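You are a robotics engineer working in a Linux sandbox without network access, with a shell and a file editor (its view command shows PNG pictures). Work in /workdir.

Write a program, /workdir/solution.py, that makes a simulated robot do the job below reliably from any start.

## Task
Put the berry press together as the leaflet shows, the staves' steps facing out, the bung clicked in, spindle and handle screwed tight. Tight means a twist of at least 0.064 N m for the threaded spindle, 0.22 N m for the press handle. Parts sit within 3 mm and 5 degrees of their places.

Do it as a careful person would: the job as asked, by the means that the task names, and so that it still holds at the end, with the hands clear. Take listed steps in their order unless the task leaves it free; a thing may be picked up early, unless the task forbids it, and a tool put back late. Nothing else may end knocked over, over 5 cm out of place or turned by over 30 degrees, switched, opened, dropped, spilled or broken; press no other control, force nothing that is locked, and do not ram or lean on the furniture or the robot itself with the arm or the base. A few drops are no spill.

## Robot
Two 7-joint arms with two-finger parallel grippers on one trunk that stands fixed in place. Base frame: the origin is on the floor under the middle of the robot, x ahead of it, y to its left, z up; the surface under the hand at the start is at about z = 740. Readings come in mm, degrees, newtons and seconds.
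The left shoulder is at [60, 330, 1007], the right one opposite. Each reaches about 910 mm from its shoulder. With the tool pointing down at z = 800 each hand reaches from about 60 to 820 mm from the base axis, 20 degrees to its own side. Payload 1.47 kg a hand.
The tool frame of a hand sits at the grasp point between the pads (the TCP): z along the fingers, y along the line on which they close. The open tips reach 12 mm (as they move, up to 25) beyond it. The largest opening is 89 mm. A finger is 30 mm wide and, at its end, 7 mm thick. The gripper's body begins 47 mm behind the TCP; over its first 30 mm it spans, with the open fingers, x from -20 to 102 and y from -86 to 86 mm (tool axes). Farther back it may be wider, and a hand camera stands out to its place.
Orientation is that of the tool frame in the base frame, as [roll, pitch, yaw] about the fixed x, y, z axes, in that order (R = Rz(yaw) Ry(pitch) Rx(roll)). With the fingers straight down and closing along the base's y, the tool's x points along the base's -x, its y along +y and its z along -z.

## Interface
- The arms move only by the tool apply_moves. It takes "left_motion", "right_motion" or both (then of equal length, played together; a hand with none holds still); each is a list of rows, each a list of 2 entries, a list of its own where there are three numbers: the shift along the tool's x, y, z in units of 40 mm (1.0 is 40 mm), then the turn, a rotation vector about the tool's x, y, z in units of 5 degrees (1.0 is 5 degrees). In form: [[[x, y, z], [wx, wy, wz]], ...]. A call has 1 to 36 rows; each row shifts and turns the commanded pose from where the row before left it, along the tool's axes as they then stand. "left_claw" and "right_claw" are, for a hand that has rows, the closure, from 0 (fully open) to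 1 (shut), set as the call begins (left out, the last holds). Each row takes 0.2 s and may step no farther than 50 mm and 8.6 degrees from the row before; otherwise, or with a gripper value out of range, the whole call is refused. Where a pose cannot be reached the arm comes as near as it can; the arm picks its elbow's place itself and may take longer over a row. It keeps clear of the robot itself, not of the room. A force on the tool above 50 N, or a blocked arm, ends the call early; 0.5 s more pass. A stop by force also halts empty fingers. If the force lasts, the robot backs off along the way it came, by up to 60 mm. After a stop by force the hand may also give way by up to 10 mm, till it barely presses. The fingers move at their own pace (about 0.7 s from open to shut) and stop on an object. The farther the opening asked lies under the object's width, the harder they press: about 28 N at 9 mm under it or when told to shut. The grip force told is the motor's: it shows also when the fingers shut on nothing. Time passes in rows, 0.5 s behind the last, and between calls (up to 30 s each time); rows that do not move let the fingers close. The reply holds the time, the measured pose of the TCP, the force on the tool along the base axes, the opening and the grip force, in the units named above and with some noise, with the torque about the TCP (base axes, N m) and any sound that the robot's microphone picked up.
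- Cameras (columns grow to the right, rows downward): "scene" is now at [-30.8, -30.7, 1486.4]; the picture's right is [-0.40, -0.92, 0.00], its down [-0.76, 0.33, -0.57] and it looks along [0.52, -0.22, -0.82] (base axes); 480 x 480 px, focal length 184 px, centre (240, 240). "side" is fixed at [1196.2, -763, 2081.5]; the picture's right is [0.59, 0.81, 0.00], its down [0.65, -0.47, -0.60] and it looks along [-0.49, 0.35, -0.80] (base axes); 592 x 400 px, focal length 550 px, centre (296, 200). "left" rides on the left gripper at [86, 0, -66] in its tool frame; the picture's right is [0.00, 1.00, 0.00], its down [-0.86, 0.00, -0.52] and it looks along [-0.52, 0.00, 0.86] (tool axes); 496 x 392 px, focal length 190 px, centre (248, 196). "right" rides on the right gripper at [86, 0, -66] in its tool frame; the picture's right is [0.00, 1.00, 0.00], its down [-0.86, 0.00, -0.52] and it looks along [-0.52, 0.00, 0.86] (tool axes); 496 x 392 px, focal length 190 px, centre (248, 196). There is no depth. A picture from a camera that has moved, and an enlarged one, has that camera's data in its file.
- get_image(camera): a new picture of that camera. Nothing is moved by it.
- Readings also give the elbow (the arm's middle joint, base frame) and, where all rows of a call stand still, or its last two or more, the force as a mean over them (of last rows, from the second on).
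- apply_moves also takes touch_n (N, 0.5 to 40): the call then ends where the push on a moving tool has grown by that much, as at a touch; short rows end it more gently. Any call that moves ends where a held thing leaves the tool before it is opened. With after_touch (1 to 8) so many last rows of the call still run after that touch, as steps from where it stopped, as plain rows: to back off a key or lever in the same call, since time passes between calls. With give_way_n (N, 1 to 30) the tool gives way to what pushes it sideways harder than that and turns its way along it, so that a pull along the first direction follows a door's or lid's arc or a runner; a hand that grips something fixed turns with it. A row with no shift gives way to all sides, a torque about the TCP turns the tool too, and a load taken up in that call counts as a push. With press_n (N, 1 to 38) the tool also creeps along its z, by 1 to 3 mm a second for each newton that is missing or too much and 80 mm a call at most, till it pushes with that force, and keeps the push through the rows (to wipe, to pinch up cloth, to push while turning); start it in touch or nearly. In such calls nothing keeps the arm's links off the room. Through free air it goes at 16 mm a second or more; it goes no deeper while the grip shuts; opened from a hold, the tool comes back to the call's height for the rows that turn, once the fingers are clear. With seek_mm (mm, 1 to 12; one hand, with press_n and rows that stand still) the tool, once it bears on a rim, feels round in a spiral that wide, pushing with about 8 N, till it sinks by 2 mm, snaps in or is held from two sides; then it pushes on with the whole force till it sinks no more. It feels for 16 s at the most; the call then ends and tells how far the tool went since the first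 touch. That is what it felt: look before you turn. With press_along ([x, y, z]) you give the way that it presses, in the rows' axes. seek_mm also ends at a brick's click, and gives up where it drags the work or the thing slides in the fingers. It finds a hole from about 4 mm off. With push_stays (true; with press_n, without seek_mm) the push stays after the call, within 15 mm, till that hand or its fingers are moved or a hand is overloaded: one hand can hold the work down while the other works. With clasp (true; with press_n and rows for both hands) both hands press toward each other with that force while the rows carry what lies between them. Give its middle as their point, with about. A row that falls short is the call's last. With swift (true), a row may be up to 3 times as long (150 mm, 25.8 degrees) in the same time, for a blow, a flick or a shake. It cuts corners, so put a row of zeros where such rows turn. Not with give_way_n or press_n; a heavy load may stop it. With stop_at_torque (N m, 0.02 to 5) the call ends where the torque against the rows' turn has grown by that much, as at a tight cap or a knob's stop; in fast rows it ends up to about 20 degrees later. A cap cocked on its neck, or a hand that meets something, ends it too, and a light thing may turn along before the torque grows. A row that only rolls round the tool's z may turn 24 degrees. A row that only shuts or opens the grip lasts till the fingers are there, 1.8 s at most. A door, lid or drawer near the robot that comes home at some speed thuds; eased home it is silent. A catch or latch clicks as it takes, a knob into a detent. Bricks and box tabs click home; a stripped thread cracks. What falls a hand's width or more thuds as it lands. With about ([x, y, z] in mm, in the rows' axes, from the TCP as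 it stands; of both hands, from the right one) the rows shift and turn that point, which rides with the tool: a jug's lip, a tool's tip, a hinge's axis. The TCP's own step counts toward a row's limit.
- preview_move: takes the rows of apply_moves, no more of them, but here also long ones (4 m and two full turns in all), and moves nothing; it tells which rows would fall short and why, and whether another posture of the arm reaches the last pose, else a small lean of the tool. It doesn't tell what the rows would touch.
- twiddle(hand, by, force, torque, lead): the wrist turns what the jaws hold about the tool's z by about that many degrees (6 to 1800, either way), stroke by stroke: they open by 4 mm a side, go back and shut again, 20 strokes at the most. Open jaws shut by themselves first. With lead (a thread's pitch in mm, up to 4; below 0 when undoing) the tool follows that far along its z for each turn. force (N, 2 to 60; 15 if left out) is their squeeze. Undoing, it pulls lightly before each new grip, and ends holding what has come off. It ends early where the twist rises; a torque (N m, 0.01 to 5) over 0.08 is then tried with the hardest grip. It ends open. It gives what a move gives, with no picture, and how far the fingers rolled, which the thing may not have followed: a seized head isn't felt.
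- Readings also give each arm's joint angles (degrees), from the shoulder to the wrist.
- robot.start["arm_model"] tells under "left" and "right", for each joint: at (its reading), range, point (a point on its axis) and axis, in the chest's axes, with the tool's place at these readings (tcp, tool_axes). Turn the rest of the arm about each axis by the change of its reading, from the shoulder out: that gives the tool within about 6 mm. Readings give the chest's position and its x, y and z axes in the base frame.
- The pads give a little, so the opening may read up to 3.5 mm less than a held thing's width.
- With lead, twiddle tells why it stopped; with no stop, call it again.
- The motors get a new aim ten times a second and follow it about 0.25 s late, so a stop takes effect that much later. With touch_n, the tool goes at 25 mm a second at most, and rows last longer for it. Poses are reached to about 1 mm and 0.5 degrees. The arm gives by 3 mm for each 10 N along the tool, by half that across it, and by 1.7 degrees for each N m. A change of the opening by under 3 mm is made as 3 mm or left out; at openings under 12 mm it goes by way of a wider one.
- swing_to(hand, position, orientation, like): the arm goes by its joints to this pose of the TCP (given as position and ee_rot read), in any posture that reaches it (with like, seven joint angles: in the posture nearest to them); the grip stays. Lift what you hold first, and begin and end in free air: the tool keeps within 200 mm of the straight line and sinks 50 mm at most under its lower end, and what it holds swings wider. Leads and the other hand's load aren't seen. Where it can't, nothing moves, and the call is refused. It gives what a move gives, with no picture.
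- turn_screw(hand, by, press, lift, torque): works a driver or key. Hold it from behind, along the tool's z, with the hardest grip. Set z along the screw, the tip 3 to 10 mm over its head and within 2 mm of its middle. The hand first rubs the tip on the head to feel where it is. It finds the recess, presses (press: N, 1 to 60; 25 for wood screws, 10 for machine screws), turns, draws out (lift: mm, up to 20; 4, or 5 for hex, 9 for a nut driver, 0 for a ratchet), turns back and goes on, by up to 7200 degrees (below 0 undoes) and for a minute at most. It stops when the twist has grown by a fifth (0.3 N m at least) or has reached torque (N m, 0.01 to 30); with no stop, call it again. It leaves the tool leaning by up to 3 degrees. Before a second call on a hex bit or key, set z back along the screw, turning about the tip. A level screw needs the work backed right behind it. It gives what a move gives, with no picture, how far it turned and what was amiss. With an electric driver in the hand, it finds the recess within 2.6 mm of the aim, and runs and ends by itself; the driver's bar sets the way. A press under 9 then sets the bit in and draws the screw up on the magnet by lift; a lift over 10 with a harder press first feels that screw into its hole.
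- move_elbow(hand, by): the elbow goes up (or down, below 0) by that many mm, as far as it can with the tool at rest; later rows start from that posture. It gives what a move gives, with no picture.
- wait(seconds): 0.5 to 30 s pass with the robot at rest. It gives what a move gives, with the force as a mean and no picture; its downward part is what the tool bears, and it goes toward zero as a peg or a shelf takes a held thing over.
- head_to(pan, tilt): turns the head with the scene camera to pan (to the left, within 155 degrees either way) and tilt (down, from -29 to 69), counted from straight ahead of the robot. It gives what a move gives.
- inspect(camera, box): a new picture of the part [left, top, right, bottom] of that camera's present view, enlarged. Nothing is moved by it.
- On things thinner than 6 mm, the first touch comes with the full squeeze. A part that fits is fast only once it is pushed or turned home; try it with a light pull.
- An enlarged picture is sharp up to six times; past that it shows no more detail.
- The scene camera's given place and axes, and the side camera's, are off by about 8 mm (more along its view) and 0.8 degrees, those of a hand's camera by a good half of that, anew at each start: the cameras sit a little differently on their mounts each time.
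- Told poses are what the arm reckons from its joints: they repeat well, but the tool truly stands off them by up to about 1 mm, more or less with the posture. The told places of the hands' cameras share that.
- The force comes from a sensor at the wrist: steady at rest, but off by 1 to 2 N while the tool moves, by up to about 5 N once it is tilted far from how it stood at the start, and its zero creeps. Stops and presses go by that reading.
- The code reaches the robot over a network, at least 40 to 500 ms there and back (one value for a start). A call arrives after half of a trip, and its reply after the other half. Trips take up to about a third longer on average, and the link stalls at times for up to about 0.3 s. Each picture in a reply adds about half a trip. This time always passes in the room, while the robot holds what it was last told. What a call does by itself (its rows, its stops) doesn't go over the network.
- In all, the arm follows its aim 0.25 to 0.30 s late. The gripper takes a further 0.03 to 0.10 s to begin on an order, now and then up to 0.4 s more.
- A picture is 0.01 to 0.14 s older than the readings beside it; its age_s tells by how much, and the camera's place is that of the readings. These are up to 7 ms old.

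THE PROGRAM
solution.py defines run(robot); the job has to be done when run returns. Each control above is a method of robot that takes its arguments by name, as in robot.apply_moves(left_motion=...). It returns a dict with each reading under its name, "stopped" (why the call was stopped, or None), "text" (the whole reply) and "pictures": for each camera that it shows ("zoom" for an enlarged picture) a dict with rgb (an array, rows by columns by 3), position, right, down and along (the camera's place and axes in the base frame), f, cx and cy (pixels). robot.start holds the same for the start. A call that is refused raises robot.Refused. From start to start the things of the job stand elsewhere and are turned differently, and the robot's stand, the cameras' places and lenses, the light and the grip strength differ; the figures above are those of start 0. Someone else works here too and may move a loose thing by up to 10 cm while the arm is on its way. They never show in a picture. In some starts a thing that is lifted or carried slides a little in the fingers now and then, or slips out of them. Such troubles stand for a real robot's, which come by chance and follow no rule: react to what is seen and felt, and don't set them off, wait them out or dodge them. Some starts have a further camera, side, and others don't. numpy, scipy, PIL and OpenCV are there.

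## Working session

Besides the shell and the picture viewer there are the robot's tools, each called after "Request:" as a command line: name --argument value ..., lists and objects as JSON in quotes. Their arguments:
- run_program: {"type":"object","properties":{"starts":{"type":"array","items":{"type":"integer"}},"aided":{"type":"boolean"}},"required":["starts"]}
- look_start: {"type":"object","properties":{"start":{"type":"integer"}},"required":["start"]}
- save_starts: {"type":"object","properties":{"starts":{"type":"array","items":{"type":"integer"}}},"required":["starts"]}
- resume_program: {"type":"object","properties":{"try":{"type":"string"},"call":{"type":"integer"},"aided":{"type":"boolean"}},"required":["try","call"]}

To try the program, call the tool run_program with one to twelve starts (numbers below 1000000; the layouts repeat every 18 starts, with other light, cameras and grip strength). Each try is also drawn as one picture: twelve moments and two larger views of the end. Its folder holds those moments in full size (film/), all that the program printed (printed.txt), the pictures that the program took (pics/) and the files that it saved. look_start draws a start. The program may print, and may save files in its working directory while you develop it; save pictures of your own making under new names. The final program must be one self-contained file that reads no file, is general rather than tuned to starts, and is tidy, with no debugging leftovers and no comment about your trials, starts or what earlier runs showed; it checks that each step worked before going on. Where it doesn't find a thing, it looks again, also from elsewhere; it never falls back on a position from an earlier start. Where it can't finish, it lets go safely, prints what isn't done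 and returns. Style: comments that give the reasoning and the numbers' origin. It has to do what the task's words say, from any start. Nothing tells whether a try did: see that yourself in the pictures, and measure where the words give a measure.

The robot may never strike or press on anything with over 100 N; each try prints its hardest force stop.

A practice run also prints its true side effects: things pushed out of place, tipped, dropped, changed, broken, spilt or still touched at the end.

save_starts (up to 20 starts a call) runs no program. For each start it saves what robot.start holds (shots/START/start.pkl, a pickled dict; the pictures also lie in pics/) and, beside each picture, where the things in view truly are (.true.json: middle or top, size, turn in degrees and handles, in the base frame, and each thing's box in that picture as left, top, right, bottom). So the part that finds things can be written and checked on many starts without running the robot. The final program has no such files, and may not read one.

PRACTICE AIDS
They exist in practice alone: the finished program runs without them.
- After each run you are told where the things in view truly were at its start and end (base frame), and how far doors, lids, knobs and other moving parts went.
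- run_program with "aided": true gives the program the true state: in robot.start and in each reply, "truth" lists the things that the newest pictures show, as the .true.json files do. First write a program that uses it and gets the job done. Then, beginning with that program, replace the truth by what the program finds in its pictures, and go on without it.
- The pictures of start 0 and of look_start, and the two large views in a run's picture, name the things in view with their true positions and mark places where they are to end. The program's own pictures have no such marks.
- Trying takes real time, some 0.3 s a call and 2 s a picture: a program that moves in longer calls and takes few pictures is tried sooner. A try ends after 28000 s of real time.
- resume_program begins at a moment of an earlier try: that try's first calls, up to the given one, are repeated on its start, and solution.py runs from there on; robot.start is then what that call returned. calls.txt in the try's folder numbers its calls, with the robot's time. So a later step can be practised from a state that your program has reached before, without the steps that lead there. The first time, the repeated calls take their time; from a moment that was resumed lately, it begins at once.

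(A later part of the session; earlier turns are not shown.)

```bash
cd /workdir && cat src/c_arm.py
```

```text
# ----------------------------------------------------------------------------------- arm

FULL_OPENING = 88.8
# The hand camera in the tool frame, from the task: columns right, down, along, position.
CAMERA = np.array([[0, -0.8556, -0.5176, 86], [1, 0, 0, 0], [0, -0.5176, 0.8556, -66],
                   [0, 0, 0, 1]])
# From the arm model: the two long links, and the wrist's centre behind and beside the TCP.
UPPER_ARM, FOREARM, WRIST_BEHIND, WRIST_ASIDE = 297.7, 351.2, 247.0, 76.0
LONGEST_STRETCH = UPPER_ARM + FOREARM - 9       # the elbow is kept a little bent
HIGH = TABLE + 345                  # the hands clear the leaflet, the tallest thing, by 50 mm
PARKED_JOINTS = [-30, -32, -5, 126, -3, 85, -84]        # either arm, with the elbow up


def gripper_boxes(opening):
    """The hand as boxes (low corner, high corner) in the tool frame, for y >= 0 only: it is
    symmetric. The first five are one finger with its links, then comes the palm."""
    half, tip = opening / 2, tip_length(opening)
    return np.array([
        [(-PAD, half, tip - 8), (PAD, half + 7, tip)],
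        [(-PAD, half, tip - 40), (PAD, half + 12, tip - 8)],
        [(-PAD, half, tip - 47), (PAD, half + 17, tip - 34)],
        [(-19, half, tip - 56), (19, min(half + 34, 80), tip - 47)],
        [(-20, min(half, 20), -75), (20, min(half + 50, 86), tip - 56)],
        [(-22, -50, -70), (30, 50, -46.5)],
        [(-42, -64, -165), (42, 64, -66)],              # body
        [(62, -27, -125), (120, 27, -50)],              # camera
        [(-62, -30, -126), (-33, 30, -73)],             # connector
        [(-62, -62, -300), (62, 62, -150)],             # flange
    ], float)


class Arm:
    """One arm, with its latest readings and its camera."""

    def __init__(self, robot, side):
        self.robot, self.side = robot, side
        self.sign = 1 if side == 'left' else -1
        self.shoulder = np.array([60, 330 * self.sign, 1007.0])
        self.parking = tool_pose((310, 520 * self.sign, HIGH), 180 - 50 * self.sign)
        self.mount = STILL          # the camera's true pose in the frame of its told one
        self.calibrated = False
        self.table_colour = None
        self.riders, self.grip = [], None       # the part that it holds, and how
        self.grasp = 0.0            # the opening with which it took that part
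        self.failures = []          # poses that it turned out not to reach
        self.sounds = []
        self.read(robot.start)

    @property
    def pose(self):
        return self.tool

    @property
    def load(self):
        return self.riders[0] if self.riders else None

    def read(self, reply):
        self.reply = reply
        for line in reply.get('text', '').splitlines():
            if line.startswith('heard'):
                self.sounds += re.findall(r'\w+', line)[1:]
        self.tool = shift(*reply[self.side + '_position'])
        self.tool[:3, :3] = Rotation.from_euler('xyz', reply[self.side + '_ee_rot'],
                                                degrees=True).as_matrix()
        self.force = np.array(reply[self.side + '_force'])
        self.opening = reply[self.side + '_gripper_width']
        return reply

    # --- reach

    def azimuth(self, pose):
        x, y = pose[:2, 3] - self.shoulder[:2]
        return np.degrees(np.arctan2(y, x))

    def wrist(self, pose):
        """From the shoulder to the wrist's centre, with the elbow up."""
        axis = pose[:3, 2]
        behind = pose[:3, 3] - WRIST_BEHIND * axis - self.shoulder
        aside = behind - axis * (behind @ axis)
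        return behind - WRIST_ASIDE * aside / max(np.linalg.norm(aside), 1e-6)

    def split(self, pose):
        """The pose's lean (a rotation vector) and its yaw counted from the arm's direction."""
        pivot = np.cross((0, 0, -1), pose[:3, 2])
        size = np.linalg.norm(pivot)
        lean = pivot / max(size, 1e-9) * np.degrees(np.arctan2(size, -pose[2, 2]))
        upright = turn(*-lean) @ pose
        yaw = np.degrees(np.arctan2(-upright[0, 1], upright[1, 1]))
        return lean, (yaw - self.azimuth(pose)) % 360

    def strain(self, pose):
        """0 for an easy pose, growing toward the arm's limits, infinite beyond them."""
        stretch = np.linalg.norm(self.wrist(pose))
        # The last joint's stops lie at yaws of 5 and 355 when the elbow is up.
        winding = abs(self.split(pose)[1] - 180)
        if not 135 < stretch < LONGEST_STRETCH or winding > 160:
            return np.inf
        return (max(0, stretch - 610) / 10 + max(0, 220 - stretch) / 20
                + max(0, winding - 110) / 15)

    def failed_at(self, pose):
        return any(distance < 30 and angle < 20
                   for distance, angle in (gap(pose, failure) for failure in self.failures))

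    # --- moving

    def path(self, start, end, step=45.0, from_here=False):
        """Poses on the straight way, turning so that the last joint never meets its stop."""
        (lean0, yaw0), (lean1, yaw1) = self.split(start), self.split(end)
        if from_here:
            joint = self.reply[self.side + '_joint angles'][6]
            yaw0 += 360 * round((180 + self.sign * joint - yaw0) / 360)
        if gap(start, end)[1] < 15 and abs(yaw1 - yaw0) > 300:
            yaw1 += 360 * round((yaw0 - yaw1) / 360)
        yaw0, yaw1 = yaw0 + self.azimuth(start), yaw1 + self.azimuth(end)
        way = end[:3, 3] - start[:3, 3]
        angle = abs(yaw1 - yaw0) + np.linalg.norm(lean1 - lean0)
        count = int(max(np.linalg.norm(way) / step, angle / 8)) + 1
        return [shift(*start[:3, 3] + s * way) @ turn(*lean0 + s * (lean1 - lean0))
                @ turn(z=yaw0 + s * (yaw1 - yaw0)) @ DOWN
                for s in np.arange(1, count + 1) / count]

    def rows(self, poses):
        """The rows that lead through the poses, in units of 40 mm and 5 degrees."""
        steps = [inverse(a) @ b for a, b in zip([self.tool] + poses, poses)]
        return [[(s[:3, 3] / 40).tolist(), (rotation_vector(s) / 5).tolist()] for s in steps]

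    def play(self, rows, opening=None, **options):
        """Run the rows. Returns why they were stopped, or None."""
        if opening is not None:
            options[self.side + '_claw'] = float(np.clip(1 - opening / FULL_OPENING, 0, 1))
        for first in range(0, len(rows), 36):
            options[self.side + '_motion'] = rows[first:first + 36]
            if self.read(self.robot.apply_moves(**options))['stopped']:
                break
        return self.reply['stopped']

    def track(self, stops, step):
        poses = self.path(self.tool, stops[0], step, from_here=True)
        for start, end in zip(stops, stops[1:]):
            poses += self.path(start, end, step)
        return poses

    def move(self, *stops, step=45.0, **options):
        return self.play(self.rows(self.track(stops, step)), **options)

    def reaches(self, *stops):
        """Whether the arm can follow that way from its present posture."""
        poses = self.track(stops, 45)
        poses = poses[::-(len(poses) // 36 + 1)][::-1]      # a preview has 36 rows at most
        try:
            reply = self.robot.preview_move(**{self.side + '_motion': self.rows(poses)})
        except self.robot.Refused:  # too long to be previewed
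            return False
        return 'fall short' not in reply['text']

    def feel(self, pose, force, step=2.0):
        """Go toward `pose` until the push has grown by `force`. Rows of 2 mm make 10 mm/s,
        at which the late stop adds little. Returns how far above `pose` the tool ends."""
        self.move(pose, step=step, touch_n=force)
        return self.tool[2, 3] - pose[2, 3]

    def settle(self, pose, tolerance=0.5):
        """Go there and take out the error that the joints' friction leaves."""
        for _ in range(5):
            distance, angle = gap(self.tool, pose)
            if distance < tolerance and angle < 0.4:
                break
            self.move(pose)

    def jaws(self, opening):
        self.play([[[0, 0, 0], [0, 0, 0]]], opening)

    def lift_elbow(self):
        """The elbow sags sideways over many moves, which would eat up the joints' ranges."""
        wrist = self.wrist(self.tool)
        length = np.linalg.norm(wrist)
        along = (UPPER_ARM ** 2 - FOREARM ** 2 + length ** 2) / (2 * length)
        rise = wrist[2] / length
        highest = (self.shoulder[2] + along * rise
                   + np.sqrt(max(0, (UPPER_ARM ** 2 - along ** 2) * (1 - rise ** 2))))
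        sag = highest - self.reply[self.side + '_elbow'][2]
        if sag > 45:
            try:
                self.read(self.robot.move_elbow(hand=self.side, by=float(min(sag, 150))))
            except self.robot.Refused:
                pass

    def unwind(self):
        """In the parking place, take the posture with the most freedom. Straight moves can
        leave the shoulder half a turn from that, with two of its joints near their stops."""
        joints = self.reply[self.side + '_joint angles']
        if abs(np.subtract(joints, PARKED_JOINTS)).max() > 25:
            orientation = Rotation.from_matrix(self.parking[:3, :3]).as_euler('xyz', degrees=True)
            try:
                self.read(self.robot.swing_to(
                    hand=self.side, position=self.parking[:3, 3].tolist(),
                    orientation=orientation.tolist(), like=PARKED_JOINTS))
            except self.robot.Refused as why:
                trace('swing refused', joints, why)  # DEV
                self.lift_elbow()

    # --- looking

    def camera(self):
        return self.tool @ CAMERA @ self.mount

    def aim(self, point, distance, yaw, tilt):
        """The tool's pose from which the camera looks straight at `point`."""
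        camera = tool_pose((0, 0, 0), yaw, tilt) @ CAMERA
        return tool_pose(point - distance * camera[:3, 2] - camera[:3, 3], yaw, tilt)

    def picture(self, box=None):
        if box is None:
            data = self.robot.get_image(camera=self.side)['pictures'][self.side]
        else:
            data = self.robot.inspect(camera=self.side, box=box)['pictures']['zoom']
        return Picture(self, data)

    def close_up(self, things, border=15.0):
        """A picture enlarged on the things, with a border of so many mm."""
        whole = self.robot.start['pictures'][self.side]
        size = np.array(whole['rgb'].shape[1::-1])
        points = carry(inverse(self.camera()), np.vstack([thing.skin() for thing in things]))
        scale = whole['f'] / points[:, 2:].clip(30)
        low = ((points[:, :2] - border) * scale).min(0) + (whole['cx'], whole['cy'])
        high = ((points[:, :2] + border) * scale).max(0) + (whole['cx'], whole['cy'])
        low, high = low.clip(0, size), high.clip(0, size)
        half = size / 2 * np.clip(((high - low) / size).max(), 1 / 6, 1)   # sharp up to six times
        middle = np.clip((low + high) / 2, half, size - half)
        return self.picture([round(value) for value in (*middle - half, *middle + half)])

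    def quarters(self):
        """The whole view in four enlarged pictures that overlap a little."""
        height, width = self.robot.start['pictures'][self.side]['rgb'].shape[:2]
        w, h = round(0.54 * width), round(0.54 * height)
        pictures = [self.picture([u, v, u + w, v + h])
                    for u in (0, width - w) for v in (0, height - h)]
        for picture in pictures:
            picture.mask = picture.without(self.riders)
        return pictures
```

```bash
cd /workdir && cat src/d_vision.py
```

```text
# -------------------------------------------------------------------------------- vision

class Picture:
    """A hand camera's picture, with where it was taken from."""

    def __init__(self, arm, data):
        self.arm = arm
        self.told = np.eye(4)
        self.told[:3] = np.c_[data['right'], data['down'], data['along'], data['position']]
        # Arrays count from the first pixel's middle, the camera's data from its corner.
        self.lens = np.array([[data['f'], 0, data['cx'] - 0.5],
                              [0, data['f'], data['cy'] - 0.5], [0, 0, 1]])
        # The root evens out the grain and gives edges in the shade their due.
        self.image = cv2.GaussianBlur(16 * np.sqrt(data['rgb'].astype(np.float32) + 4),
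                                      (0, 0), 0.8)
        self.grain = float(np.median(np.linalg.norm(np.diff(self.image, axis=1), axis=2)))
        self.mask = np.ones(self.image.shape[:2], np.uint8)
        tool = self.told @ inverse(CAMERA)
        self.mask = self.covered(carry(tool, box_corners(low - 1, high + 1) * (1, side, 1))
                                 for low, high in gripper_boxes(arm.opening)[:6]
                                 for side in (1, -1))

    @property
    def camera(self):
        return self.told @ self.arm.mount

    def project(self, points):
        """Pixel coordinates and depths."""
        rays = carry(inverse(self.camera), points) @ self.lens.T
        return rays[:, :2] / np.maximum(rays[:, 2:], 1.0), rays[:, 2]

    def covered(self, bodies):
        """The mask of usable pixels, less those of some convex bodies given by their corners."""
        mask = self.mask.copy()
        for corners in bodies:
            pixels, depths = self.project(corners)
            if depths.min() > 1:
                outline = cv2.convexHull(np.clip(pixels, -3e4, 3e4).astype(np.int32))
                cv2.fillConvexPoly(mask, outline, 0)
        return cv2.erode(mask, np.ones((5, 5), np.uint8), borderValue=0)

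    def without(self, things):
        """The mask of the pixels that show neither the hand nor any of the things."""
        return self.covered(carry(thing.pose, corners) for thing in things
                            for corners, _ in thing.kind.shape.solids)

    def shows(self, points, others=()):
        """For each point, whether it is in the open view and not behind one of `others`."""
        pixels, depths = self.project(points)
        height, width = self.mask.shape
        u, v = np.round(np.clip(pixels, 0, (width - 1, height - 1))).astype(int).T
        seen = (depths > 20) & (self.mask[v, u] > 0)
        eye = self.camera[:3, 3]
        for other in others:
            rays, toward = points - eye, other.middle - eye
            nearest = np.clip(rays @ toward / (rays ** 2).sum(1), 0, 1)[:, None] * rays
            near = seen & (np.linalg.norm(nearest - toward, axis=1) < other.kind.radius)
            if near.any():
                into = inverse(other.pose)
                seen[near] = ~other.kind.shape.hides(carry(into, points[near]), carry(into, eye))
        return seen

    def sample(self, pixels):
        pixels = pixels.astype(np.float32)
        return cv2.remap(self.image, pixels[..., 0], pixels[..., 1], cv2.INTER_CUBIC,
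                         borderMode=cv2.BORDER_REPLICATE)

    def colours(self, points):
        """The logarithms of red, green and blue at these points."""
        return 2 * np.log(self.sample(self.project(points)[0][None])[0].clip(1) / 16)


class Trace:
    """The visible model edges of some things, laid over one picture."""

    def __init__(self, picture, group, others):
        self.picture = picture
        eye = picture.camera[:3, 3]
        points, tangents = [], []
        for thing in group:
            p, t = thing.kind.shape.edges(carry(inverse(thing.pose), eye))
            points.append(carry(thing.pose, p))
            tangents.append(t @ thing.pose[:3, :3].T)
        points, tangents = np.vstack(points), np.vstack(tangents)
        blockers = group + [other for other in others if other not in group]
        seen = picture.shows(points, blockers)
        self.points, self.tangents = points[seen], tangents[seen]

    def profiles(self, motion, reach):
        """With the things moved by `motion`, the contrast across each edge point for offsets
        of up to `reach` pixels, in half pixels; also the points, and the pixels by which each
        moves across its edge per mm along x, y and z."""
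        points = carry(motion, self.points)
        pixels, _ = self.picture.project(points)
        along = self.picture.project(points + 0.1 * self.tangents @ motion[:3, :3].T)[0] - pixels
        along /= np.linalg.norm(along, axis=1, keepdims=True).clip(1e-9)
        across = along[:, ::-1] * (1, -1)
        rates = np.stack([((self.picture.project(points + 0.1 * axis)[0] - pixels)
                           * across).sum(1) / 0.1 for axis in np.eye(3)], 1)
        offsets = np.arange(-2 * reach - 1, 2 * reach + 2) / 2
        line = pixels[:, None] + offsets[:, None] * across[:, None]
        values = sum(self.picture.sample(line + k * along[:, None]) for k in (-2, 0, 2)) / 3
        contrast = np.linalg.norm(values[:, 2:] - values[:, :-2], axis=2)
        return contrast, points, rates

    def clarity(self, contrast):
        """Contrast on a scale from 0 (grain) to 1 (a sure edge)."""
        return contrast ** 2 / (contrast ** 2 + (1.5 + 1.5 * self.picture.grain) ** 2)


def twist_rates(points, rates, frame):
    """Pixels per mm and per degree, for shifts along and turns about the axes of `frame`."""
    torque = np.cross(points - frame[:3, 3], rates) * np.pi / 180
    return np.hstack([rates @ frame[:3, :3], torque @ frame[:3, :3]])


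def twisted(frame, twist):
    """The motion that shifts and turns along the axes of `frame`."""
    return frame @ shift(*twist[:3]) @ turn(*twist[3:]) @ inverse(frame)


def vote(traces, frame, spread):
    """Of some thousand motions within +-`spread`, the one that lays most edges on contrast.
    Also returns the spread that is left, or None once that is down to a few pixels."""
    twists = np.random.default_rng(0).uniform(-1, 1, (4000, 6)) * spread
    twists[0] = 0
    grid = 2 / len(twists) ** (1 / np.count_nonzero(spread))    # their spacing, in spreads
    score, all_rates = 0, []
    for trace in traces:
        _, points, rates = trace.profiles(STILL, 1)
        rates = twist_rates(points, rates, frame)
        all_rates.append(rates)
        extent = np.median(np.linalg.norm(rates * spread, axis=1))
        reach = int(min(2 * extent + 4, 120))
        clarity = trace.clarity(trace.profiles(STILL, reach)[0]).astype(np.float32)
        # Peaks count, not busy areas; they are widened so that the samples cannot miss them.
        width = max(2.0, grid * extent)
        clarity = (cv2.GaussianBlur(clarity, (0, 1), width)
                   - 0.7 * cv2.GaussianBlur(clarity, (0, 1), 3 * width))
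        some = np.arange(0, len(points), len(points) // 400 + 1)
        columns = np.round(2 * (twists @ rates[some].T + reach)).clip(0, 4 * reach).astype(int)
        score = score + clarity[some, columns].mean(1) * len(points)
    # A freedom that moves the edges little, such as depth, is narrowed down less.
    leverage = np.sqrt((np.vstack(all_rates) ** 2).mean(0)) + 1e-9
    pixels = 0.35 * (leverage * spread).max()
    left = np.minimum(spread, pixels / leverage) if pixels > 2 else None
    return twisted(frame, twists[np.argmax(score)]), left


def matches(trace, motion, reach):
    """For each edge point the offset to the picture's edge nearest to it, and its weight."""
    contrast, points, rates = trace.profiles(motion, reach)
    offsets = np.arange(-2 * reach + 1, 2 * reach) / 2
    before, middle, after = contrast[:, :-2], contrast[:, 1:-1], contrast[:, 2:]
    peaks = middle * (middle >= before) * (middle > after)
    best = (np.arange(len(points)), (peaks * np.exp(-1.4 * (offsets / reach) ** 2)).argmax(1))
    bend = np.minimum(before[best] - 2 * middle[best] + after[best], -1e-6)
    found = offsets[best[1]] + np.clip((before[best] - after[best]) / bend / 4, -0.25, 0.25)
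    return found, trace.clarity(peaks[best]), points, rates


def fit(group, pictures, others, spread, frame=None, mount_spread=None, search=True):
    """Move the things of `group` together so that their edges fit the pictures.

    `spread` is how far off they may be along and about the axes of `frame` (by default the
    room's axes, at the first thing). With `mount_spread` the camera's mount is fitted too.
    Returns the share of the edges that the pictures bear out."""
    if frame is None:
        frame = shift(*group[0].middle)
    spread = np.array(spread, float)

    def traces():
        return [t for t in (Trace(p, group, others) for p in pictures) if len(t.points) > 8]

    def apply(motion):
        for thing, pose in [(thing, motion @ thing.pose) for thing in group]:
            thing.pose = pose

    found, left = traces(), spread if search else None
    while found and left is not None:
        motion, left = vote(found, frame, left)
        apply(motion)
        found = traces()
    motion = STILL
    if not found:
        return 0.0
    spreads = np.r_[spread, np.zeros(6) if mount_spread is None else mount_spread]
    so_far = np.zeros(12)
    for reach in (5, 4, 3, 2, 2):
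        offsets, weights, rates = [], [], []
        for trace in found:
            offset, weight, points, rate = matches(trace, motion, reach)
            offsets.append(offset)
            weights.append(weight)
            rates.append(np.hstack([twist_rates(points, rate, frame),
                                    -twist_rates(points, rate, trace.picture.camera)]))
        offsets, weights = np.concatenate(offsets), np.concatenate(weights)
        rates, step = np.vstack(rates) * spreads, np.zeros(12)
        for _ in range(4):          # least squares, with stray matches weighted down
            trust = weights / (1 + ((offsets - rates @ step) / (reach / 3)) ** 2)
            stiffness = 4.0         # how hard each freedom is drawn to where it began
            step = np.linalg.solve(rates.T * trust @ rates + stiffness * np.eye(12),
                                   rates.T * trust @ offsets - stiffness * so_far)
        so_far += step
        step = step * spreads
        motion = twisted(frame, step[:6]) @ motion
        if mount_spread is not None:
            arm = pictures[0].arm
            arm.mount = arm.mount @ shift(*step[6:9]) @ turn(*step[9:])
    apply(motion)
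    return support(group, pictures, others)


def support(group, pictures, others):
    """The share of the visible model edges that lie on an edge of the pictures."""
    votes = [np.zeros(10)]          # so that a few chance matches do not make a high share
    for picture in pictures:
        trace = Trace(picture, group, others)
        if len(trace.points):
            offset, weight, _, rates = matches(trace, STILL, 4)
            allowed = 0.8 + 0.3 * np.linalg.norm(rates, axis=1)     # a pixel, and 0.3 mm
            votes.append(weight * np.exp(-0.5 * (offset / allowed) ** 2))
    return float(np.concatenate(votes).mean())


def median_colour(points, pictures, blockers):
    """The colour at the points that are in view, over the table's, as logarithms."""
    colours = []
    for picture in pictures:
        seen = picture.shows(points, blockers)
        if seen.any():
            colours.append(picture.colours(points[seen]) - picture.arm.table_colour)
    return np.median(np.vstack(colours), 0) if colours else np.zeros(3)


def colour_doubt(thing, pictures, others):
    """What to take off the support if the thing's colour, against that of the table 15 mm
    around it, is not its kind's. Glare changes colours a lot, so the bounds are wide."""
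    skin = thing.skin()
    outline = skin[ConvexHull(skin[:, :2]).vertices]
    around = np.vstack([outline + s * (np.roll(outline, 1, 0) - outline) for s in (0, 0.3, 0.6)])
    outward = around[:, :2] - thing.middle[:2]
    around[:, :2] += 15 * outward / np.linalg.norm(outward, axis=1, keepdims=True)
    around[:, 2] = TABLE
    blockers = [thing] + thing.riders + list(others)
    colour = (median_colour(skin[::len(skin) // 600 + 1], pictures, blockers)
              - median_colour(around, pictures, blockers))
    expected = thing.kind.colour
    misfit = ((colour.mean(), colour[2] - colour[0]) - expected) / (0.1 + 0.35 * abs(expected))
    return min(0.04 * misfit @ misfit, 0.3)


class TopView:
    """Pictures laid flat on planes over a part of the table, to search them for a shape."""
    CELL = 2.0

    def __init__(self, pictures, low, high, known=()):
        self.pictures, self.low = pictures, np.array(low, float)
        self.size = tuple(((high - self.low) / self.CELL).astype(int) + 1)
        self.masks = [picture.without(known) for picture in pictures]
        self.images = []
        for picture in pictures:    # smoothed down to the cells' size
            per_cell = picture.lens[0, 0] * self.CELL / (picture.camera[2, 3] - TABLE)
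            self.images.append(cv2.GaussianBlur(picture.image, (0, 0), max(0.3 * per_cell, 0.1)))
        self.layers = {}

    def place(self, row, column, yaw):
        return shift(*self.low + self.CELL * np.array([column, row]), TABLE) @ turn(z=yaw)

    def flattened(self, height):
        """Each picture as it falls on the plane at that height, and where it does."""
        plane = np.array([[self.CELL, 0, self.low[0]], [0, self.CELL, self.low[1]],
                          [0, 0, TABLE + height], [0, 0, 1]])
        flags = cv2.WARP_INVERSE_MAP | cv2.INTER_LINEAR
        for picture, image, mask in zip(self.pictures, self.images, self.masks):
            warp = picture.lens @ (inverse(picture.camera) @ plane)[:3]
            valid = cv2.warpPerspective(mask, warp, self.size, flags=flags)
            yield (cv2.warpPerspective(image, warp, self.size, flags=flags),
                   cv2.erode(valid, np.ones((3, 3), np.uint8)).astype(np.float32))

    def colours(self):
        """The table's plane, as logarithms over the table's colour; 0 where it is unseen."""
        total, count = 0, 1e-3
        for picture, (flat, valid) in zip(self.pictures, self.flattened(0)):
            colours = 2 * np.log(flat.clip(1) / 16) - picture.arm.table_colour
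            total, count = total + colours * valid[..., None], count + valid[..., None]
        return total / count

    def layer(self, height):
        """Edge directions in the plane at that height, as (cos, sin) of twice their angle."""
        if height not in self.layers:
            total, count = 0, 0.3
            for flat, valid in self.flattened(height):
                dx, dy = (cv2.Sobel(flat, -1, k, 1 - k, scale=1 / 8) for k in (1, 0))
                xx, yy, xy = (np.einsum('ijk,ijk->ij', a, b)
                              for a, b in ((dx, dx), (dy, dy), (dx, dy)))
                total = total + np.stack([xx - yy, 2 * xy]) * (valid / (xx + yy + 25))
                count = count + valid
            self.layers[height] = [cv2.GaussianBlur(f, (0, 0), 0.8) for f in total / count]
        return self.layers[height]

    def table_edges(self, inside):
        """The table's corners: around the point `inside`, the nearest lines along which it
        gets darker by a sixth. The robot stands square to the table."""
        brightness, corners = self.colours().mean(2), []
        for profiles, low, start in zip((brightness, brightness.T), self.low, inside):
            rise = np.median(profiles[:, 6:] - profiles[:, :-6], axis=0)
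            places = low + self.CELL * (np.arange(len(rise)) + 3)
            corners.append((max(places[(rise > 0.17) & (places < start)], default=places[0]),
                            min(places[(rise < -0.17) & (places > start)], default=places[-1])))
        return np.transpose(corners)

    def leaflet(self):
        """The pose of the leaflet's lower edge, and how well it shows, up to 1.

        Its print would mislead the edge search, but its paper is plain to see: the ratio of
        blue to red is some 40 % above the wood's."""
        colours = self.colours()
        paper = np.clip((colours[..., 2] - colours[..., 0] - 0.1) / 0.2, 0, 1).astype(np.float32)
        cells = self.CELL * np.mgrid[-130:131, -130:131]
        best = (0, None)
        for yaw in np.arange(-60, 61, 1.5):
            back, along = np.tensordot(turn(z=-yaw)[:2, :2], cells[::-1], 1)
            behind = (abs(back - 12) < 12) & (abs(along) < 212)
            around = (abs(back) < 24) & (abs(along) < 250) & ~behind
            kernel = ((1.0 * behind - around) / behind.sum()).astype(np.float32)
            score = cv2.filter2D(paper, -1, kernel, borderType=cv2.BORDER_CONSTANT)
            if score.max() > best[0]:
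                best = score.max(), self.place(*np.unravel_index(score.argmax(), score.shape), yaw)
        return best

    def candidates(self, shapes, yaws, number):
        """The best places for the level edges of `shapes`, a list of (shape, pose on the
        table at the origin). Returns poses to multiply those by, best first."""
        eye = np.array([0, 0, 3000.0])
        points, tangents = [], []
        for shape, pose in shapes:
            p, t = shape.edges(carry(inverse(pose), eye))
            seen = ~shape.hides(p, carry(inverse(pose), eye))
            points.append(carry(pose, p[seen]))
            tangents.append(t[seen] @ pose[:3, :3].T)
        points, tangents = np.vstack(points), np.vstack(tangents)
        level = (abs(tangents[:, 2]) < 0.3) & (points[:, 2] > 0.5)
        points, tangents = points[level], tangents[level]
        heights = np.round(points[:, 2] / 4) * 4
        half = int(np.linalg.norm(points[:, :2], axis=1).max() / self.CELL) + 2
        scores = []
        for yaw in yaws:
            cells = np.round(carry(turn(z=yaw), points) / self.CELL).astype(int) + half
            angle = 2 * (np.arctan2(tangents[:, 1], tangents[:, 0]) + np.radians(yaw + 90))
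            score = 0
            for height in np.unique(heights):
                here = heights == height
                for field, wave in zip(self.layer(height), (np.cos, np.sin)):
                    kernel = np.zeros((2 * half + 1,) * 2, np.float32)
                    np.add.at(kernel, (cells[here, 1], cells[here, 0]), wave(angle[here]))
                    score = score + cv2.filter2D(field, -1, kernel,
                                                 borderType=cv2.BORDER_CONSTANT)
            scores.append(score)
        best, which = np.max(scores, 0), np.argmax(scores, 0)
        poses = []
        for _ in range(number):
            row, column = np.unravel_index(best.argmax(), best.shape)
            poses.append(self.place(row, column, yaws[which[row, column]]))
            cv2.circle(best, (int(column), int(row)), 7, -np.inf, -1)
        return poses


def on_table(xy, degrees):
    """How far off a thing that rests on the table may be: it can only slide and spin."""
    return xy, xy, 0, 0, 0, degrees


def sharpest(pictures, points, number):
    """The pictures that show most of the points, and largest."""
    points = points[::len(points) // 200 + 1]
    scores = [(picture.shows(points) * picture.lens[0, 0]
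               / picture.project(points)[1].clip(20)).sum() for picture in pictures]
    return [pictures[k] for k in np.argsort(scores)[::-1][:number] if scores[k] > 0]


def choose_lookalike(thing, pictures, others, slack=3):
    """Try the turns after which the thing looks nearly the same, and keep the best."""
    start, results = thing.pose, []
    # The base turns about its axis: the spout puts its middle off that.
    pivot = start if thing.kind is BASE else shift(*thing.middle)
    for angle in (0, *thing.kind.lookalikes):
        thing.pose = pivot @ turn(z=angle) @ inverse(pivot) @ start
        score = fit([thing] + thing.riders, pictures, others, on_table(slack, 3), search=slack > 1)
        results.append((score - 0.03 * bool(angle), thing.pose))    # a tie changes nothing
    trace('lookalike', thing.kind.name, [float(round(r[0], 2)) for r in results])  # DEV
    score, thing.pose = max(results, key=lambda result: result[0])
    return score


def search(thing, view, known, height_slack=0):
    """Move the thing, with what stands in it, to its likeliest place on the table in a
    TopView. Returns how well the pictures bear that out."""
    kind, group, results = thing.kind, [thing] + thing.riders, []
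    large = kind.radius > 100
    step = int(np.clip(200 / kind.radius, 2, 12))           # 3.5 mm at its far end
    for rest in kind.rests:
        span = 36 if kind is BASE else 360 // kind.fold if rest is STILL else 360
        yaws = [0] if kind.fold == ROUND and rest is STILL else np.arange(0, span, step)
        shapes = [(kind.shape, rest)] + [(rider.kind.shape, rider.local) for rider in thing.riders]
        for pose in view.candidates(shapes, yaws, (3 if large else 5) + len(thing.decoys)):
            thing.pose = pose @ rest
            if any(np.linalg.norm(thing.middle - decoy) < 8 for decoy in thing.decoys):
                continue
            pictures = sharpest(view.pictures, thing.skin(), 6 if large else 4)
            score = fit(group, pictures, known, (4, 4, height_slack, 0, 0, step))
            results.append((score - colour_doubt(thing, pictures, known), thing.pose))
    score, thing.pose = max(results, key=lambda result: result[0])
    if thing.kind.fold == 1 or thing.pose[2, 2] < 0.5:
        choose_lookalike(thing, sharpest(view.pictures, thing.skin(), 4), known)
    return score


class Heap:
    """Pictures of one place from several sides, to search it for a part that has fallen there
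    and may lean on other things or lie on top of them."""
    CELL, REACH, DIRECTIONS = 3.0, 32, 8    # the search reaches 32 cells from the middle

    def __init__(self, pictures, middle, known):
        self.pictures, self.known, self.middle = pictures, known, np.r_[middle[:2], TABLE]
        self.half = 2 * self.REACH          # the map of heights is wider by the largest part
        skin = np.vstack([thing.skin() for thing in known]) - self.middle
        cells = np.round(skin[:, :2] / self.CELL).astype(int) + self.half
        inside = ((cells >= 0) & (cells <= 2 * self.half)).all(1)
        heights = np.zeros((2 * self.half + 1,) * 2, np.float32)
        np.maximum.at(heights, tuple(cells[inside].T), skin[inside, 2])
        self.ground = cv2.morphologyEx(heights, cv2.MORPH_CLOSE, np.ones((3, 3), np.uint8))
        self.heights = sliding_window_view(self.ground, (2 * self.REACH + 1,) * 2)
        self.edges = [self.edge_maps(picture) for picture in pictures]

    def edge_maps(self, picture):
        """For each direction, how clearly an edge runs that way near each pixel."""
        dx, dy = (cv2.Sobel(picture.image, -1, k, 1 - k, scale=1 / 8) for k in (1, 0))
        xx, yy, xy = (np.einsum('ijk,ijk->ij', a, b) for a, b in ((dx, dx), (dy, dy), (dx, dy)))
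        weight = picture.mask / (xx + yy + (1.5 + picture.grain) ** 2)
        blur = 0.6 * self.CELL * picture.lens[0, 0] / picture.project([self.middle])[1][0]
        cos, sin = (cv2.GaussianBlur(f * weight, (0, 0), blur) for f in (yy - xx, -2 * xy))
        angles = 2 * np.pi * np.arange(self.DIRECTIONS) / self.DIRECTIONS
        maps = np.array([cos * np.cos(a) + sin * np.sin(a) for a in angles], np.float32)
        maps[:, (0, -1)] = 0
        return maps

    @staticmethod
    def attitudes(kind):
        """Turns about the part's middle, so close together that it is never 4 mm from one."""
        count = int(4 * np.pi * (min(kind.radius, 60) / 8) ** 2)
        girth = np.linalg.norm(kind.shape.skin[:, :2], axis=1).max()
        spins = 1 if kind.fold == ROUND else int(2 * np.pi * min(girth, 45) / 8 / kind.fold) + 1
        for k in range(count):      # a sunflower's spiral spreads them evenly
            lean = np.degrees(np.arccos(1 - 2 * k / (count - 1)))
            for spin in np.arange(spins) * 360 / kind.fold / spins:
                yield turn(z=137.508 * k) @ turn(y=lean) @ turn(z=spin) @ shift(*-kind.middle)

    def best_place(self, kind, attitude):
        """Let the part down on to the heap everywhere. Returns its best score and pose."""
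        skin = carry(attitude, kind.shape.skin[::len(kind.shape.skin) // 150 + 1])
        i, j = np.round(skin[:, :2].T / self.CELL).astype(int) + self.half - self.REACH
        z = (self.heights[i, j] - skin[:, 2, None, None].astype(np.float32)).max(0)
        x, y = self.CELL * np.mgrid[-self.REACH:self.REACH + 1, -self.REACH:self.REACH + 1]
        places = self.middle + np.c_[x.ravel(), y.ravel(), z.ravel()]
        pose, score = shift(*places[len(places) // 2]) @ attitude, 0
        for picture, maps in zip(self.pictures, self.edges):
            eye = carry(inverse(pose), picture.camera[:3, 3])
            points, tangents = kind.shape.edges(eye)
            some = np.linspace(0, len(points) - 1, 48).astype(int)
            some = some[~kind.shape.hides(points[some], eye)]
            ends = [picture.project(carry(pose, points[some] + s * tangents[some]))[0]
                    for s in (0, 1)]
            angles = np.arctan2(*(ends[1] - ends[0]).T[::-1])
            layers = np.round(angles / np.pi * self.DIRECTIONS) % self.DIRECTIONS
            camera = picture.lens @ inverse(picture.camera)[:3]
            u, v, w = ((camera[:, :3] @ carry(attitude, points[some]).T).astype(np.float32)[..., None]
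                       + (camera[:, :3] @ places.T + camera[:, 3:]).astype(np.float32)[:, None])
            height, width = maps.shape[1:]
            v = (v / w).clip(0, height - 1) + (height * layers[:, None]).astype(np.float32)
            score = score + cv2.remap(maps.reshape(-1, width), u / w, v, cv2.INTER_NEAREST).mean(0)
        return score.max(), shift(*places[score.argmax()]) @ attitude

    def candidates(self, kind, number):
        """The likeliest poses that differ from one another."""
        found = sorted((self.best_place(kind, attitude) for attitude in self.attitudes(kind)),
                       key=lambda place: -place[0])
        poses = []
        for _, pose in found:
            if len(poses) < number and all(gap(pose, other)[0] > 10 or gap(pose, other)[1] > 25
                                           for other in poses):
                poses.append(pose)
        return poses

    def clearance(self, thing):
        """How far the thing hangs over the heap; below 0, how far it would have to rise."""
        skin = thing.skin() - self.middle
        cells = (np.round(skin[:, :2] / self.CELL).astype(int) + self.half).clip(0, 2 * self.half)
        return (skin[:, 2] - self.ground[tuple(cells.T)]).min()


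def refit(group, pictures, others, near, far, frame=None):
    """Fit within the spread `near`. If that is not convincing search within `far`, and take
    the result only if it is clearly better, as a wide search can lock on to the background."""
    score = fit(group, pictures, others, near, frame)
    if score < 0.7:
        first = [thing.pose for thing in group]
        wide = fit(group, pictures, others, far, frame)
        if wide > score + 0.08:
            return wide
        for thing, pose in zip(group, first):
            thing.pose = pose
    return score


def correct_depth(thing, picture, point, axis, error):
    """One camera tells directions ten times better than distances. So where the thing is known
    to lie `error` mm less far along `axis` than it was fitted, move it along the line of sight
    through `point`, which leaves that point where the picture shows it."""
    ray = point - picture.camera[:3, 3]
    thing.pose = shift(*-error * ray / (ray @ axis)) @ thing.pose
```

```bash
cd /workdir && cat src/e_plan.py; cat dev/mock.py dev/rec.py dev/main_dev.py dev/lg.sh dev/ed.py dev/off.py
```

```text
# ------------------------------------------------------------------------------ planning

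# Hands and loads travel this far over the table: above the spindle in its holder (118 mm),
# the tallest loose thing, wherever someone may have put it.
CRUISE = 135.0
# Room kept around each of gripper_boxes. The fingers get little because there is little:
# a pad passes the neighbouring staves by 1.8 mm.
MARGINS = np.array([0.5, 0.5, 1, 0, 0, 1, 8, 8, 8, 12])
WRIST_RADIUS = 85.0
# Costs are in rough units of risk: 3 for a grip that leans by 15 degrees, 2 for a tight spot.
RELAY_COST = 8.0
ANY_TURN = [turn(z=360 * k / ROUND) for k in range(ROUND)]


# How a part is screwed on. The fingertips hold it `hold` mm over its underside, where it is
# `width` wide. `torque` is well over what the task calls tight and well under what strips the
# thread. Its underside ends at the height `home` in the base, its top `top` mm above that.
Thread = namedtuple('Thread', 'hold width pitch torque home top')


class Seat:
    """A part's place in the press."""

    def __init__(self, name, kind, pose, entry, push=6.0, lean=8.0, drop=0.0, thread=None):
        """`pose` is where the hand lets go, in the base's frame. `entry` is how far above that
        the part meets the rim that guides it, `push` the force to get it down from there,
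        `lean` how far the hand may lean, and `drop` how far the part sinks once let go."""
        self.name, self.kind, self.pose, self.thread = name, kind, pose, thread
        self.entry, self.push, self.lean, self.drop = entry, push, lean, drop


class Stance:
    """Where a hand is when it holds a part in one place, and how hard that is."""

    def __init__(self, arm, grip, tool, rise, cost, seat=None):
        self.arm, self.grip, self.tool, self.cost, self.seat = arm, grip, tool, cost, seat
        self.hover = raised(tool, rise)
        self.part_pose = tool @ inverse(grip.tool)


class Planner:
    """Finds grips, places and ways for one part among the other things."""

    def __init__(self, things, area, part=None):
        self.part, self.area = part, area
        others = [thing for thing in things if thing is not part]
        nothing = [np.zeros((0, 3))]
        self.points = np.vstack(nothing + [thing.skin() for thing in others])
        self.underfoot = np.vstack(nothing + [thing.skin() for thing in others
                                              if thing.kind is not LEAFLET])

    def spare(self, arm, tool, opening, load=None):
        """The room that the hand has beyond its margins; below 0 it would touch something.
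        `load` holds the points of what it carries, in the tool frame."""
        boxes = gripper_boxes(opening)
        points = carry(inverse(tool), self.points)
        points = points[(points ** 2).sum(1) < 420 ** 2]
        wrist = carry(inverse(tool), arm.wrist(tool) + arm.shoulder)
        room = np.linalg.norm(points - wrist, axis=1).min(initial=500) - WRIST_RADIUS
        if load is not None:
            outside = np.maximum(load.min(0) - points, points - load.max(0)).clip(0)
            room = min(room, np.linalg.norm(outside, axis=1).min(initial=500),
                       carry(tool, load)[:, 2].min() - TABLE)
        points[:, 1] = abs(points[:, 1])
        points = points[(abs(points[:, 0] - 30) < 120) & (points[:, 1] < 115), None]
        outside = np.maximum(boxes[:, 0] - points, points - boxes[:, 1]).clip(0)
        distances = np.linalg.norm(outside, axis=2).min(0, initial=500)
        up = tool[2, :3] * (1, -np.sign(tool[2, 1]), 1)
        heights = tool[2, 3] + (boxes * up).min(1).sum(1) - TABLE
        # The table's height is known well, so coming near it is no cause for worry.
        heights = np.where(heights < MARGINS, heights, heights + 20)
        return min(room, (np.minimum(distances, heights) - MARGINS).min())

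    def rise(self, pose):
        """How far the part has to be lifted from there to travel freely."""
        skin = carry(pose, self.part.kind.shape.skin)
        near = np.linalg.norm(self.underfoot[:, :2] - skin.mean(0)[:2], axis=1)
        top = self.underfoot[near < self.part.kind.radius + 50, 2].max(initial=0)
        return max(max(top + 20, TABLE + CRUISE) - skin[:, 2].min(), 30)

    def stance(self, arm, grip, pose, rise, seat=None, turns=None):
        """The best stance with that grip on the part at `pose`, or None. The grip is tried
        in the given `turns` about the part's axis, else in those that make no difference."""
        threaded = seat and seat.thread
        options = []
        for symmetry in ANY_TURN if threaded else turns or self.part.kind.symmetries:
            tool = pose @ symmetry @ grip.tool
            if -tool[2, 2] < np.cos(np.radians(seat.lean if seat else 62)):
                continue
            if abs(tool[2, 1]) > 0.4 or arm.failed_at(tool):
                continue
            # Starting a thread takes more than half a turn of the wrist in one go.
            yaw = arm.split(tool)[1]
            if threaded and yaw < 240:
                continue
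            cost = arm.strain(tool) + arm.strain(raised(tool, rise)) + abs(yaw - 180) / 200
            if cost < np.inf:
                options.append((cost + grip.cost, tool))
        best = None
        for cost, tool in sorted(options, key=lambda option: option[0]):
            if best and cost >= best.cost:
                break
            spare = min(self.spare(arm, raised(tool, up), grip.loose) for up in (0, 30))
            cost += 12 / (2 + np.clip(spare, 0, 10)) - 1
            if spare > 0 and (not best or cost < best.cost):
                best = Stance(arm, grip, tool, rise, cost, seat)
        return best

    def stances(self, holds, pose, seat=None):
        """For each (arm, grip) that can hold the part at `pose`, its best stance."""
        rise = self.rise(pose)
        found = {hold: self.stance(*hold, pose, rise, seat) for hold in holds}
        return {hold: stance for hold, stance in found.items() if stance}

    def free_spots(self, goal):
        """Bare places on the table, the roomiest and nearest to the way to `goal` first."""
        (x0, y0), (x1, y1) = self.area
        border = max(self.part.kind.radius, 50)
        spots = np.mgrid[x0 + border:x1 - border:20, y0 + border:y1 - border:20].reshape(2, -1).T
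        room = cKDTree(self.points[:, :2]).query(spots)[0] - self.part.kind.radius
        detour = sum(np.linalg.norm(spots - end[:2, 3], axis=1) for end in (self.part.pose, goal))
        chosen = []
        for k in np.argsort(detour - 6 * room.clip(max=70)):
            if room[k] > 0 and all(np.linalg.norm(spots[k] - spot) > 55 for spot in chosen):
                chosen.append(spots[k])
        return chosen[:30]

    def relays(self, holds, onward, goal, rests, thorough=False):
        """For each of `holds`, the best stance in which to set the part down so that one of
        the holds in `onward` can take it on. Both map holds to what they cost besides."""
        best, floor = {}, min(onward.values(), default=0)
        takers = sorted(onward, key=onward.get)
        for rank, spot in enumerate(self.free_spots(goal)):
            for rest in rests:
                span = 360 / self.part.kind.fold if rest is STILL else 360
                for yaw in np.arange(0, span, 30):
                    pose = shift(*spot, TABLE) @ turn(z=yaw) @ rest
                    rise = self.rise(pose)
                    taker = next(filter(None, (self.stance(*hold, pose, rise)
                                               for hold in takers)), None)
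                    if not taker:
                        continue
                    extra = taker.cost + onward[taker.arm, taker.grip] + rank / 10
                    found = self.stances(holds, pose)
                    for hold, stance in found.items():
                        stance.cost += extra + RELAY_COST
                        if hold not in best or stance.cost < best[hold].cost:
                            best[hold] = stance
            # The longer the search has gone on, the less choosy it is.
            cheapest = min((stance.cost for stance in best.values()), default=np.inf)
            if cheapest < RELAY_COST + floor + rank / 2 + 2 and not thorough:
                break
        return best

    def route(self, holds, all_holds, seat, goal):
        """The best first leg toward the seat, whose pose is `goal`: one of `holds` (mapped to
        their costs), in the stance where it lets go. Up to two stops on the table are tried.
        Only the right hand works at the press."""
        def total(stance):
            return stance.cost + holds[stance.arm, stance.grip]

        def costs(stances):
            return {hold: stance.cost for hold, stance in stances.items()}

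        def at_seat(some):
            return self.stances([hold for hold in some if hold[0].side == 'right'], goal, seat)

        rests = self.part.kind.rests
        legs = list(at_seat(holds).values())
        if min(map(total, legs), default=np.inf) > RELAY_COST + 3:
            last = costs(at_seat(all_holds))
            legs += self.relays(holds, last, goal, rests[:1]).values()
            if not legs:
                before_last = costs(self.relays(all_holds, last, goal, rests[:1], thorough=True))
                legs += self.relays(holds, before_last, goal, rests).values()
        return min(legs, key=total, default=None)

    def way(self, arm, goal):
        """The stops of a trip to `goal`: up, across and down, as low as is safe."""
        load = carry(arm.load.local, arm.load.kind.shape.skin) if arm.load else None

        def within_reach(pose):
            inward = shift(*-15 * turn(z=arm.azimuth(pose))[:3, 0])
            for _ in range(15):
                if np.linalg.norm(arm.wrist(pose)) > LONGEST_STRETCH:
                    pose = inward @ pose
            return pose

        ends = arm.tool, goal
        wanted = min(15, *(self.spare(arm, end, arm.opening, load) - 1 for end in ends))
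        ways = []
        for extra in (0, 30, 60, 100, 150, 200):
            top = max(end[2, 3] for end in ends) + extra
            stops = [within_reach(raised(end, top - end[2, 3])) for end in ends] + [goal]
            spare = min(self.spare(arm, pose, arm.opening, load) for pose in arm.track(stops, 25))
            if spare >= wanted:
                return stops
            ways.append((spare, stops))
        return max(ways, key=lambda way: way[0])[1]
"""kinematic smoke test of the job flow (no vision, no physics)"""
from off import *
import os
class Refused(Exception): pass
class Pic:
    def __init__(s,arm): s.arm=arm;s.camera=arm.camera()
class Robot:
    Refused=Refused
    def __init__(s,n):
        s.start=pickle.load(open('/workdir/shots/%d/start.pkl'%n,'rb'));s.st={k:v for k,v in s.start.items() if k!='pictures'};s.calls=0;s.t=0;s.pull=0
    def apply_moves(s,**o):
        s.calls+=1;s.st['stopped']=None;s.st['text']=''
        for side in('left','right'):
            rows=o.get(side+'_motion')
            if not rows: continue
            assert len(rows)<=36
            arm=getattr(s.job,side);T=arm.tool
            for a,b in rows:
                assert np.linalg.norm(a)*40<=50 and np.linalg.norm(b)*5<=8.6,(a,b)
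                T=T@shift(*np.array(a)*40)@turn(*np.array(b)*5)
                if arm.strain(T)==np.inf and np.linalg.norm(arm.wrist(T))>648: print('   UNREACH',side,T[:3,3],arm.split(T))
                sp=s.job.planner(arm.load or s.job.part).spare(arm,T,arm.opening) if os.environ.get('C') else 0
                if sp<-1: print('   COLL',side,T[:3,3],sp)
            s.t+=0.5+0.2*len(rows)
            if o.get('touch_n') in (1.5,2.0,2.5): T=raised(T,{1.5:4,2.0:5,2.5:2}[o['touch_n']])
            s.st[side+'_position']=T[:3,3].tolist();s.st[side+'_ee_rot']=Rotation.from_matrix(T[:3,:3]).as_euler('xyz',degrees=True).tolist()
            j=list(s.st[side+'_joint angles']);j[6]=(arm.split(T)[1]-180)*arm.sign;s.st[side+'_joint angles']=j;s.st[side+'_elbow']=[0,0,2000]
            s.st[side+'_force']=[0,0,-5 if s.pull==1 else 0];s.pull-=1
            if 'stop_at_torque' in o: s.pull=1
            elif 'press_n' in o and o['press_n']>20: s.st['text']='heard: snap'
            c=o.get(side+'_claw')
            if c is not None:
                f=sys._getframe();g=None
                while f:
                    if f.f_code.co_name=='pick': g=f.f_locals['grip']
                    f=f.f_back
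                s.st[side+'_gripper_width']=g.width if c==1 and g else 88.8*(1-c)
        s.st['time']=s.t
        return dict(s.st)
    def twiddle(s,**o): s.st['text']='stopped: the twist at the wrist rose to the torque asked for';return dict(s.st)
core.fit=lambda *a,**k:0.8
core.Arm.picture=lambda s,box=None:Pic(s)
core.Job.calibrate=lambda s,a:None
core.choose_lookalike=lambda *a:0.8
def bearings(job):
    K={k.name:k for k in (BASE,RACK,LEAFLET,HOLDER,STAND,BUNG,PLATE,SPINDLE,STAVE,HOOP,BLOCK,WASHER,HANDLE)}
    job.robot.job=job
    for arm in job.left,job.right: arm.move(raised(arm.tool, HIGH - arm.tool[2, 3]))
    job.things=[Thing(K[name],pose) for name,pose in pickle.load(open('/workdir/dev/det%d.pkl'%n,'rb'))[1]]
    job.base=job.things[0];b=job.base.pose[:2,3];job.area=(b+(-249,-643),(915,b[1]+643));job.base.pose[2,3]=740
    return True
core.Job.get_bearings=bearings
if not os.environ.get('V'): core.trace=lambda *a:None
for n in map(int,sys.argv[1:]):
    r=Robot(n);t0=time.time();core.run(r);print('start',n,'calls',r.calls,'time',round(r.t),'cpu',round(time.time()-t0))

# ---- dev only: record what was believed at each picture
import pickle
RAW=[];JOB=[]
_init=Picture.__init__
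def _rec(self,arm,data):
    _init(self,arm,data);self.index=len(RAW);j=JOB[0]
    RAW.append(dict(data={k:v for k,v in data.items() if k!='rgb'},side=arm.side,opening=arm.opening,tool=arm.tool,mount=arm.mount,table=arm.table_colour,truth=arm.reply.get('truth'),time=arm.reply['time'],
        things=[(t.kind.name,t.pose,'hand' if isinstance(t.host,Arm) else t.host.kind.name if t.host else None) for t in j.things]))
    if len(RAW)%10==0: dump()
Picture.__init__=_rec
_jinit=Job.__init__
def _j(self,robot): _jinit(self,robot);JOB.append(self)
Job.__init__=_j
_trace=trace
def trace(*a): _trace('[%d]'%(len(RAW)-1),*a)
def dump(**kw): pickle.dump(dict(raw=RAW,**kw),open('shots.pkl','wb'))
import sys
class _Log:
    def __init__(s): s.f=open('log.txt','w')
    def write(s,t): s.f.write(t)
    def flush(s): s.f.flush()

_run=run
def run(robot):
    import traceback,time
    out=sys.stdout;sys.stdout=_Log()
    try: _run(robot)
    except Exception: traceback.print_exc(file=sys.stdout)
    finally:
        dump();print('cpu',time.process_time());sys.stdout.flush();sys.stdout=out
        print(''.join(l[:150] for l in open('log.txt') if not l.startswith('    [') )[-700:])
#!/bin/bash
# lg.sh run from-pattern nlines
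grep -v '^\(right\|left\)[_ ]\|^chest\|^head pan' /workdir/runs/$1/log.txt | sed 's/^    //; s/  */ /g' | awk -v p="$2" '$0~p{f=1} f' | cut -c1-${W:-170} | head -${3:-60}
A='/workdir/src/a_geometry.py';B='/workdir/src/b_parts.py';C='/workdir/src/c_arm.py';D='/workdir/src/d_vision.py';E='/workdir/src/e_plan.py';F='/workdir/src/f_job.py'
def sub(f,a,b,n=1):
    s=open(f).read(); assert a in s,(f,a); open(f,'w').write(s.replace(a,b) if n==0 else s.replace(a,b,n))
def cut(f,a,b,new):
    s=open(f).read(); i=s.index(a); j=s.index(b,i) if b else len(s); open(f,'w').write(s[:i]+new+s[j:])
import sys,pickle,glob,json,time
sys.path.insert(0,'/workdir')
from core import *
import core
np.set_printoptions(suppress=True,linewidth=200,precision=2)
class FA:
    def __init__(s): s.mount=STILL; s.opening=88.8; s.table_colour=None; s.side='right'
class Lazy:
    """pictures of a run, loaded on demand (run dirs from 023 on)"""
        s.raw=pickle.load(open(path+'/shots.pkl','rb'))['raw'];s.cache={};s.arms={'left':FA(),'right':FA()}
        s.files=sorted((f for f in glob.glob(path+'/pics/*.png') if '/000_' not in f),key=lambda f:int(f.split('/')[-1].split('_')[0]))
    def __len__(s): return len(s.raw)
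    def __getitem__(s,i):
        r=s.raw[i];a=s.arms[r['side']];a.opening=r['opening'];a.mount=r['mount'];a.side=r['side']
        if r['table'] is not None:a.table_colour=r['table']
        if i not in s.cache:
            r['data']['rgb']=cv2.imread(s.files[i])[...,::-1].copy();p=Picture(a,r['data']);p.raw=r;s.cache[i]=p
        return s.cache[i]
    def things(s,i):
        return [Thing(KINDS[n],p) for n,p,h in s.raw[i]['things']]
KINDS={k.name:k for k in (BASE,RACK,LEAFLET,HOLDER,STAND,BUNG,PLATE,SPINDLE,STAVE,HOOP,BLOCK,WASHER,HANDLE)}
def load(path):
    D=pickle.load(open(path+'/shots.pkl','rb'))
    arms={'left':FA(),'right':FA()};P=[]
    for r in D['raw']:
        a=arms[r['side']];a.opening=r['opening'];p=Picture(a,r['data']);p.raw=r;P.append(p)
        if r['table'] is not None:a.table_colour=r['table']
        a.mount=r['mount']
    return D,arms,P
def truth(n):
    T={}
    for f in glob.glob('/workdir/shots/%d/pics/*.true.json'%(n%18)):
        for t in json.load(open(f))['things']: T[(t['name'],tuple(t['centre']))]=t
    return list(T.values())
def overlay(p,things,others=(),scale=1):
    im=np.ascontiguousarray(p.raw['data']['rgb']).copy()
    if scale!=1: im=cv2.resize(im,None,fx=scale,fy=scale,interpolation=cv2.INTER_CUBIC)
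    for t in things:
        tr=Trace(p,[t],list(others) or list(things))
        if len(tr.points):
            for u,v in p.project(tr.points)[0]:
                u,v=int(round((u+.5)*scale-.5)),int(round((v+.5)*scale-.5))
                if 0<=v<im.shape[0] and 0<=u<im.shape[1]: im[v,u]=(0,255,0)
    return im
RUNS=sorted(glob.glob('/workdir/runs/021_*'),key=lambda s:int(s.split('start')[-1]))
def num(r): return int(r.split('start')[-1])
```

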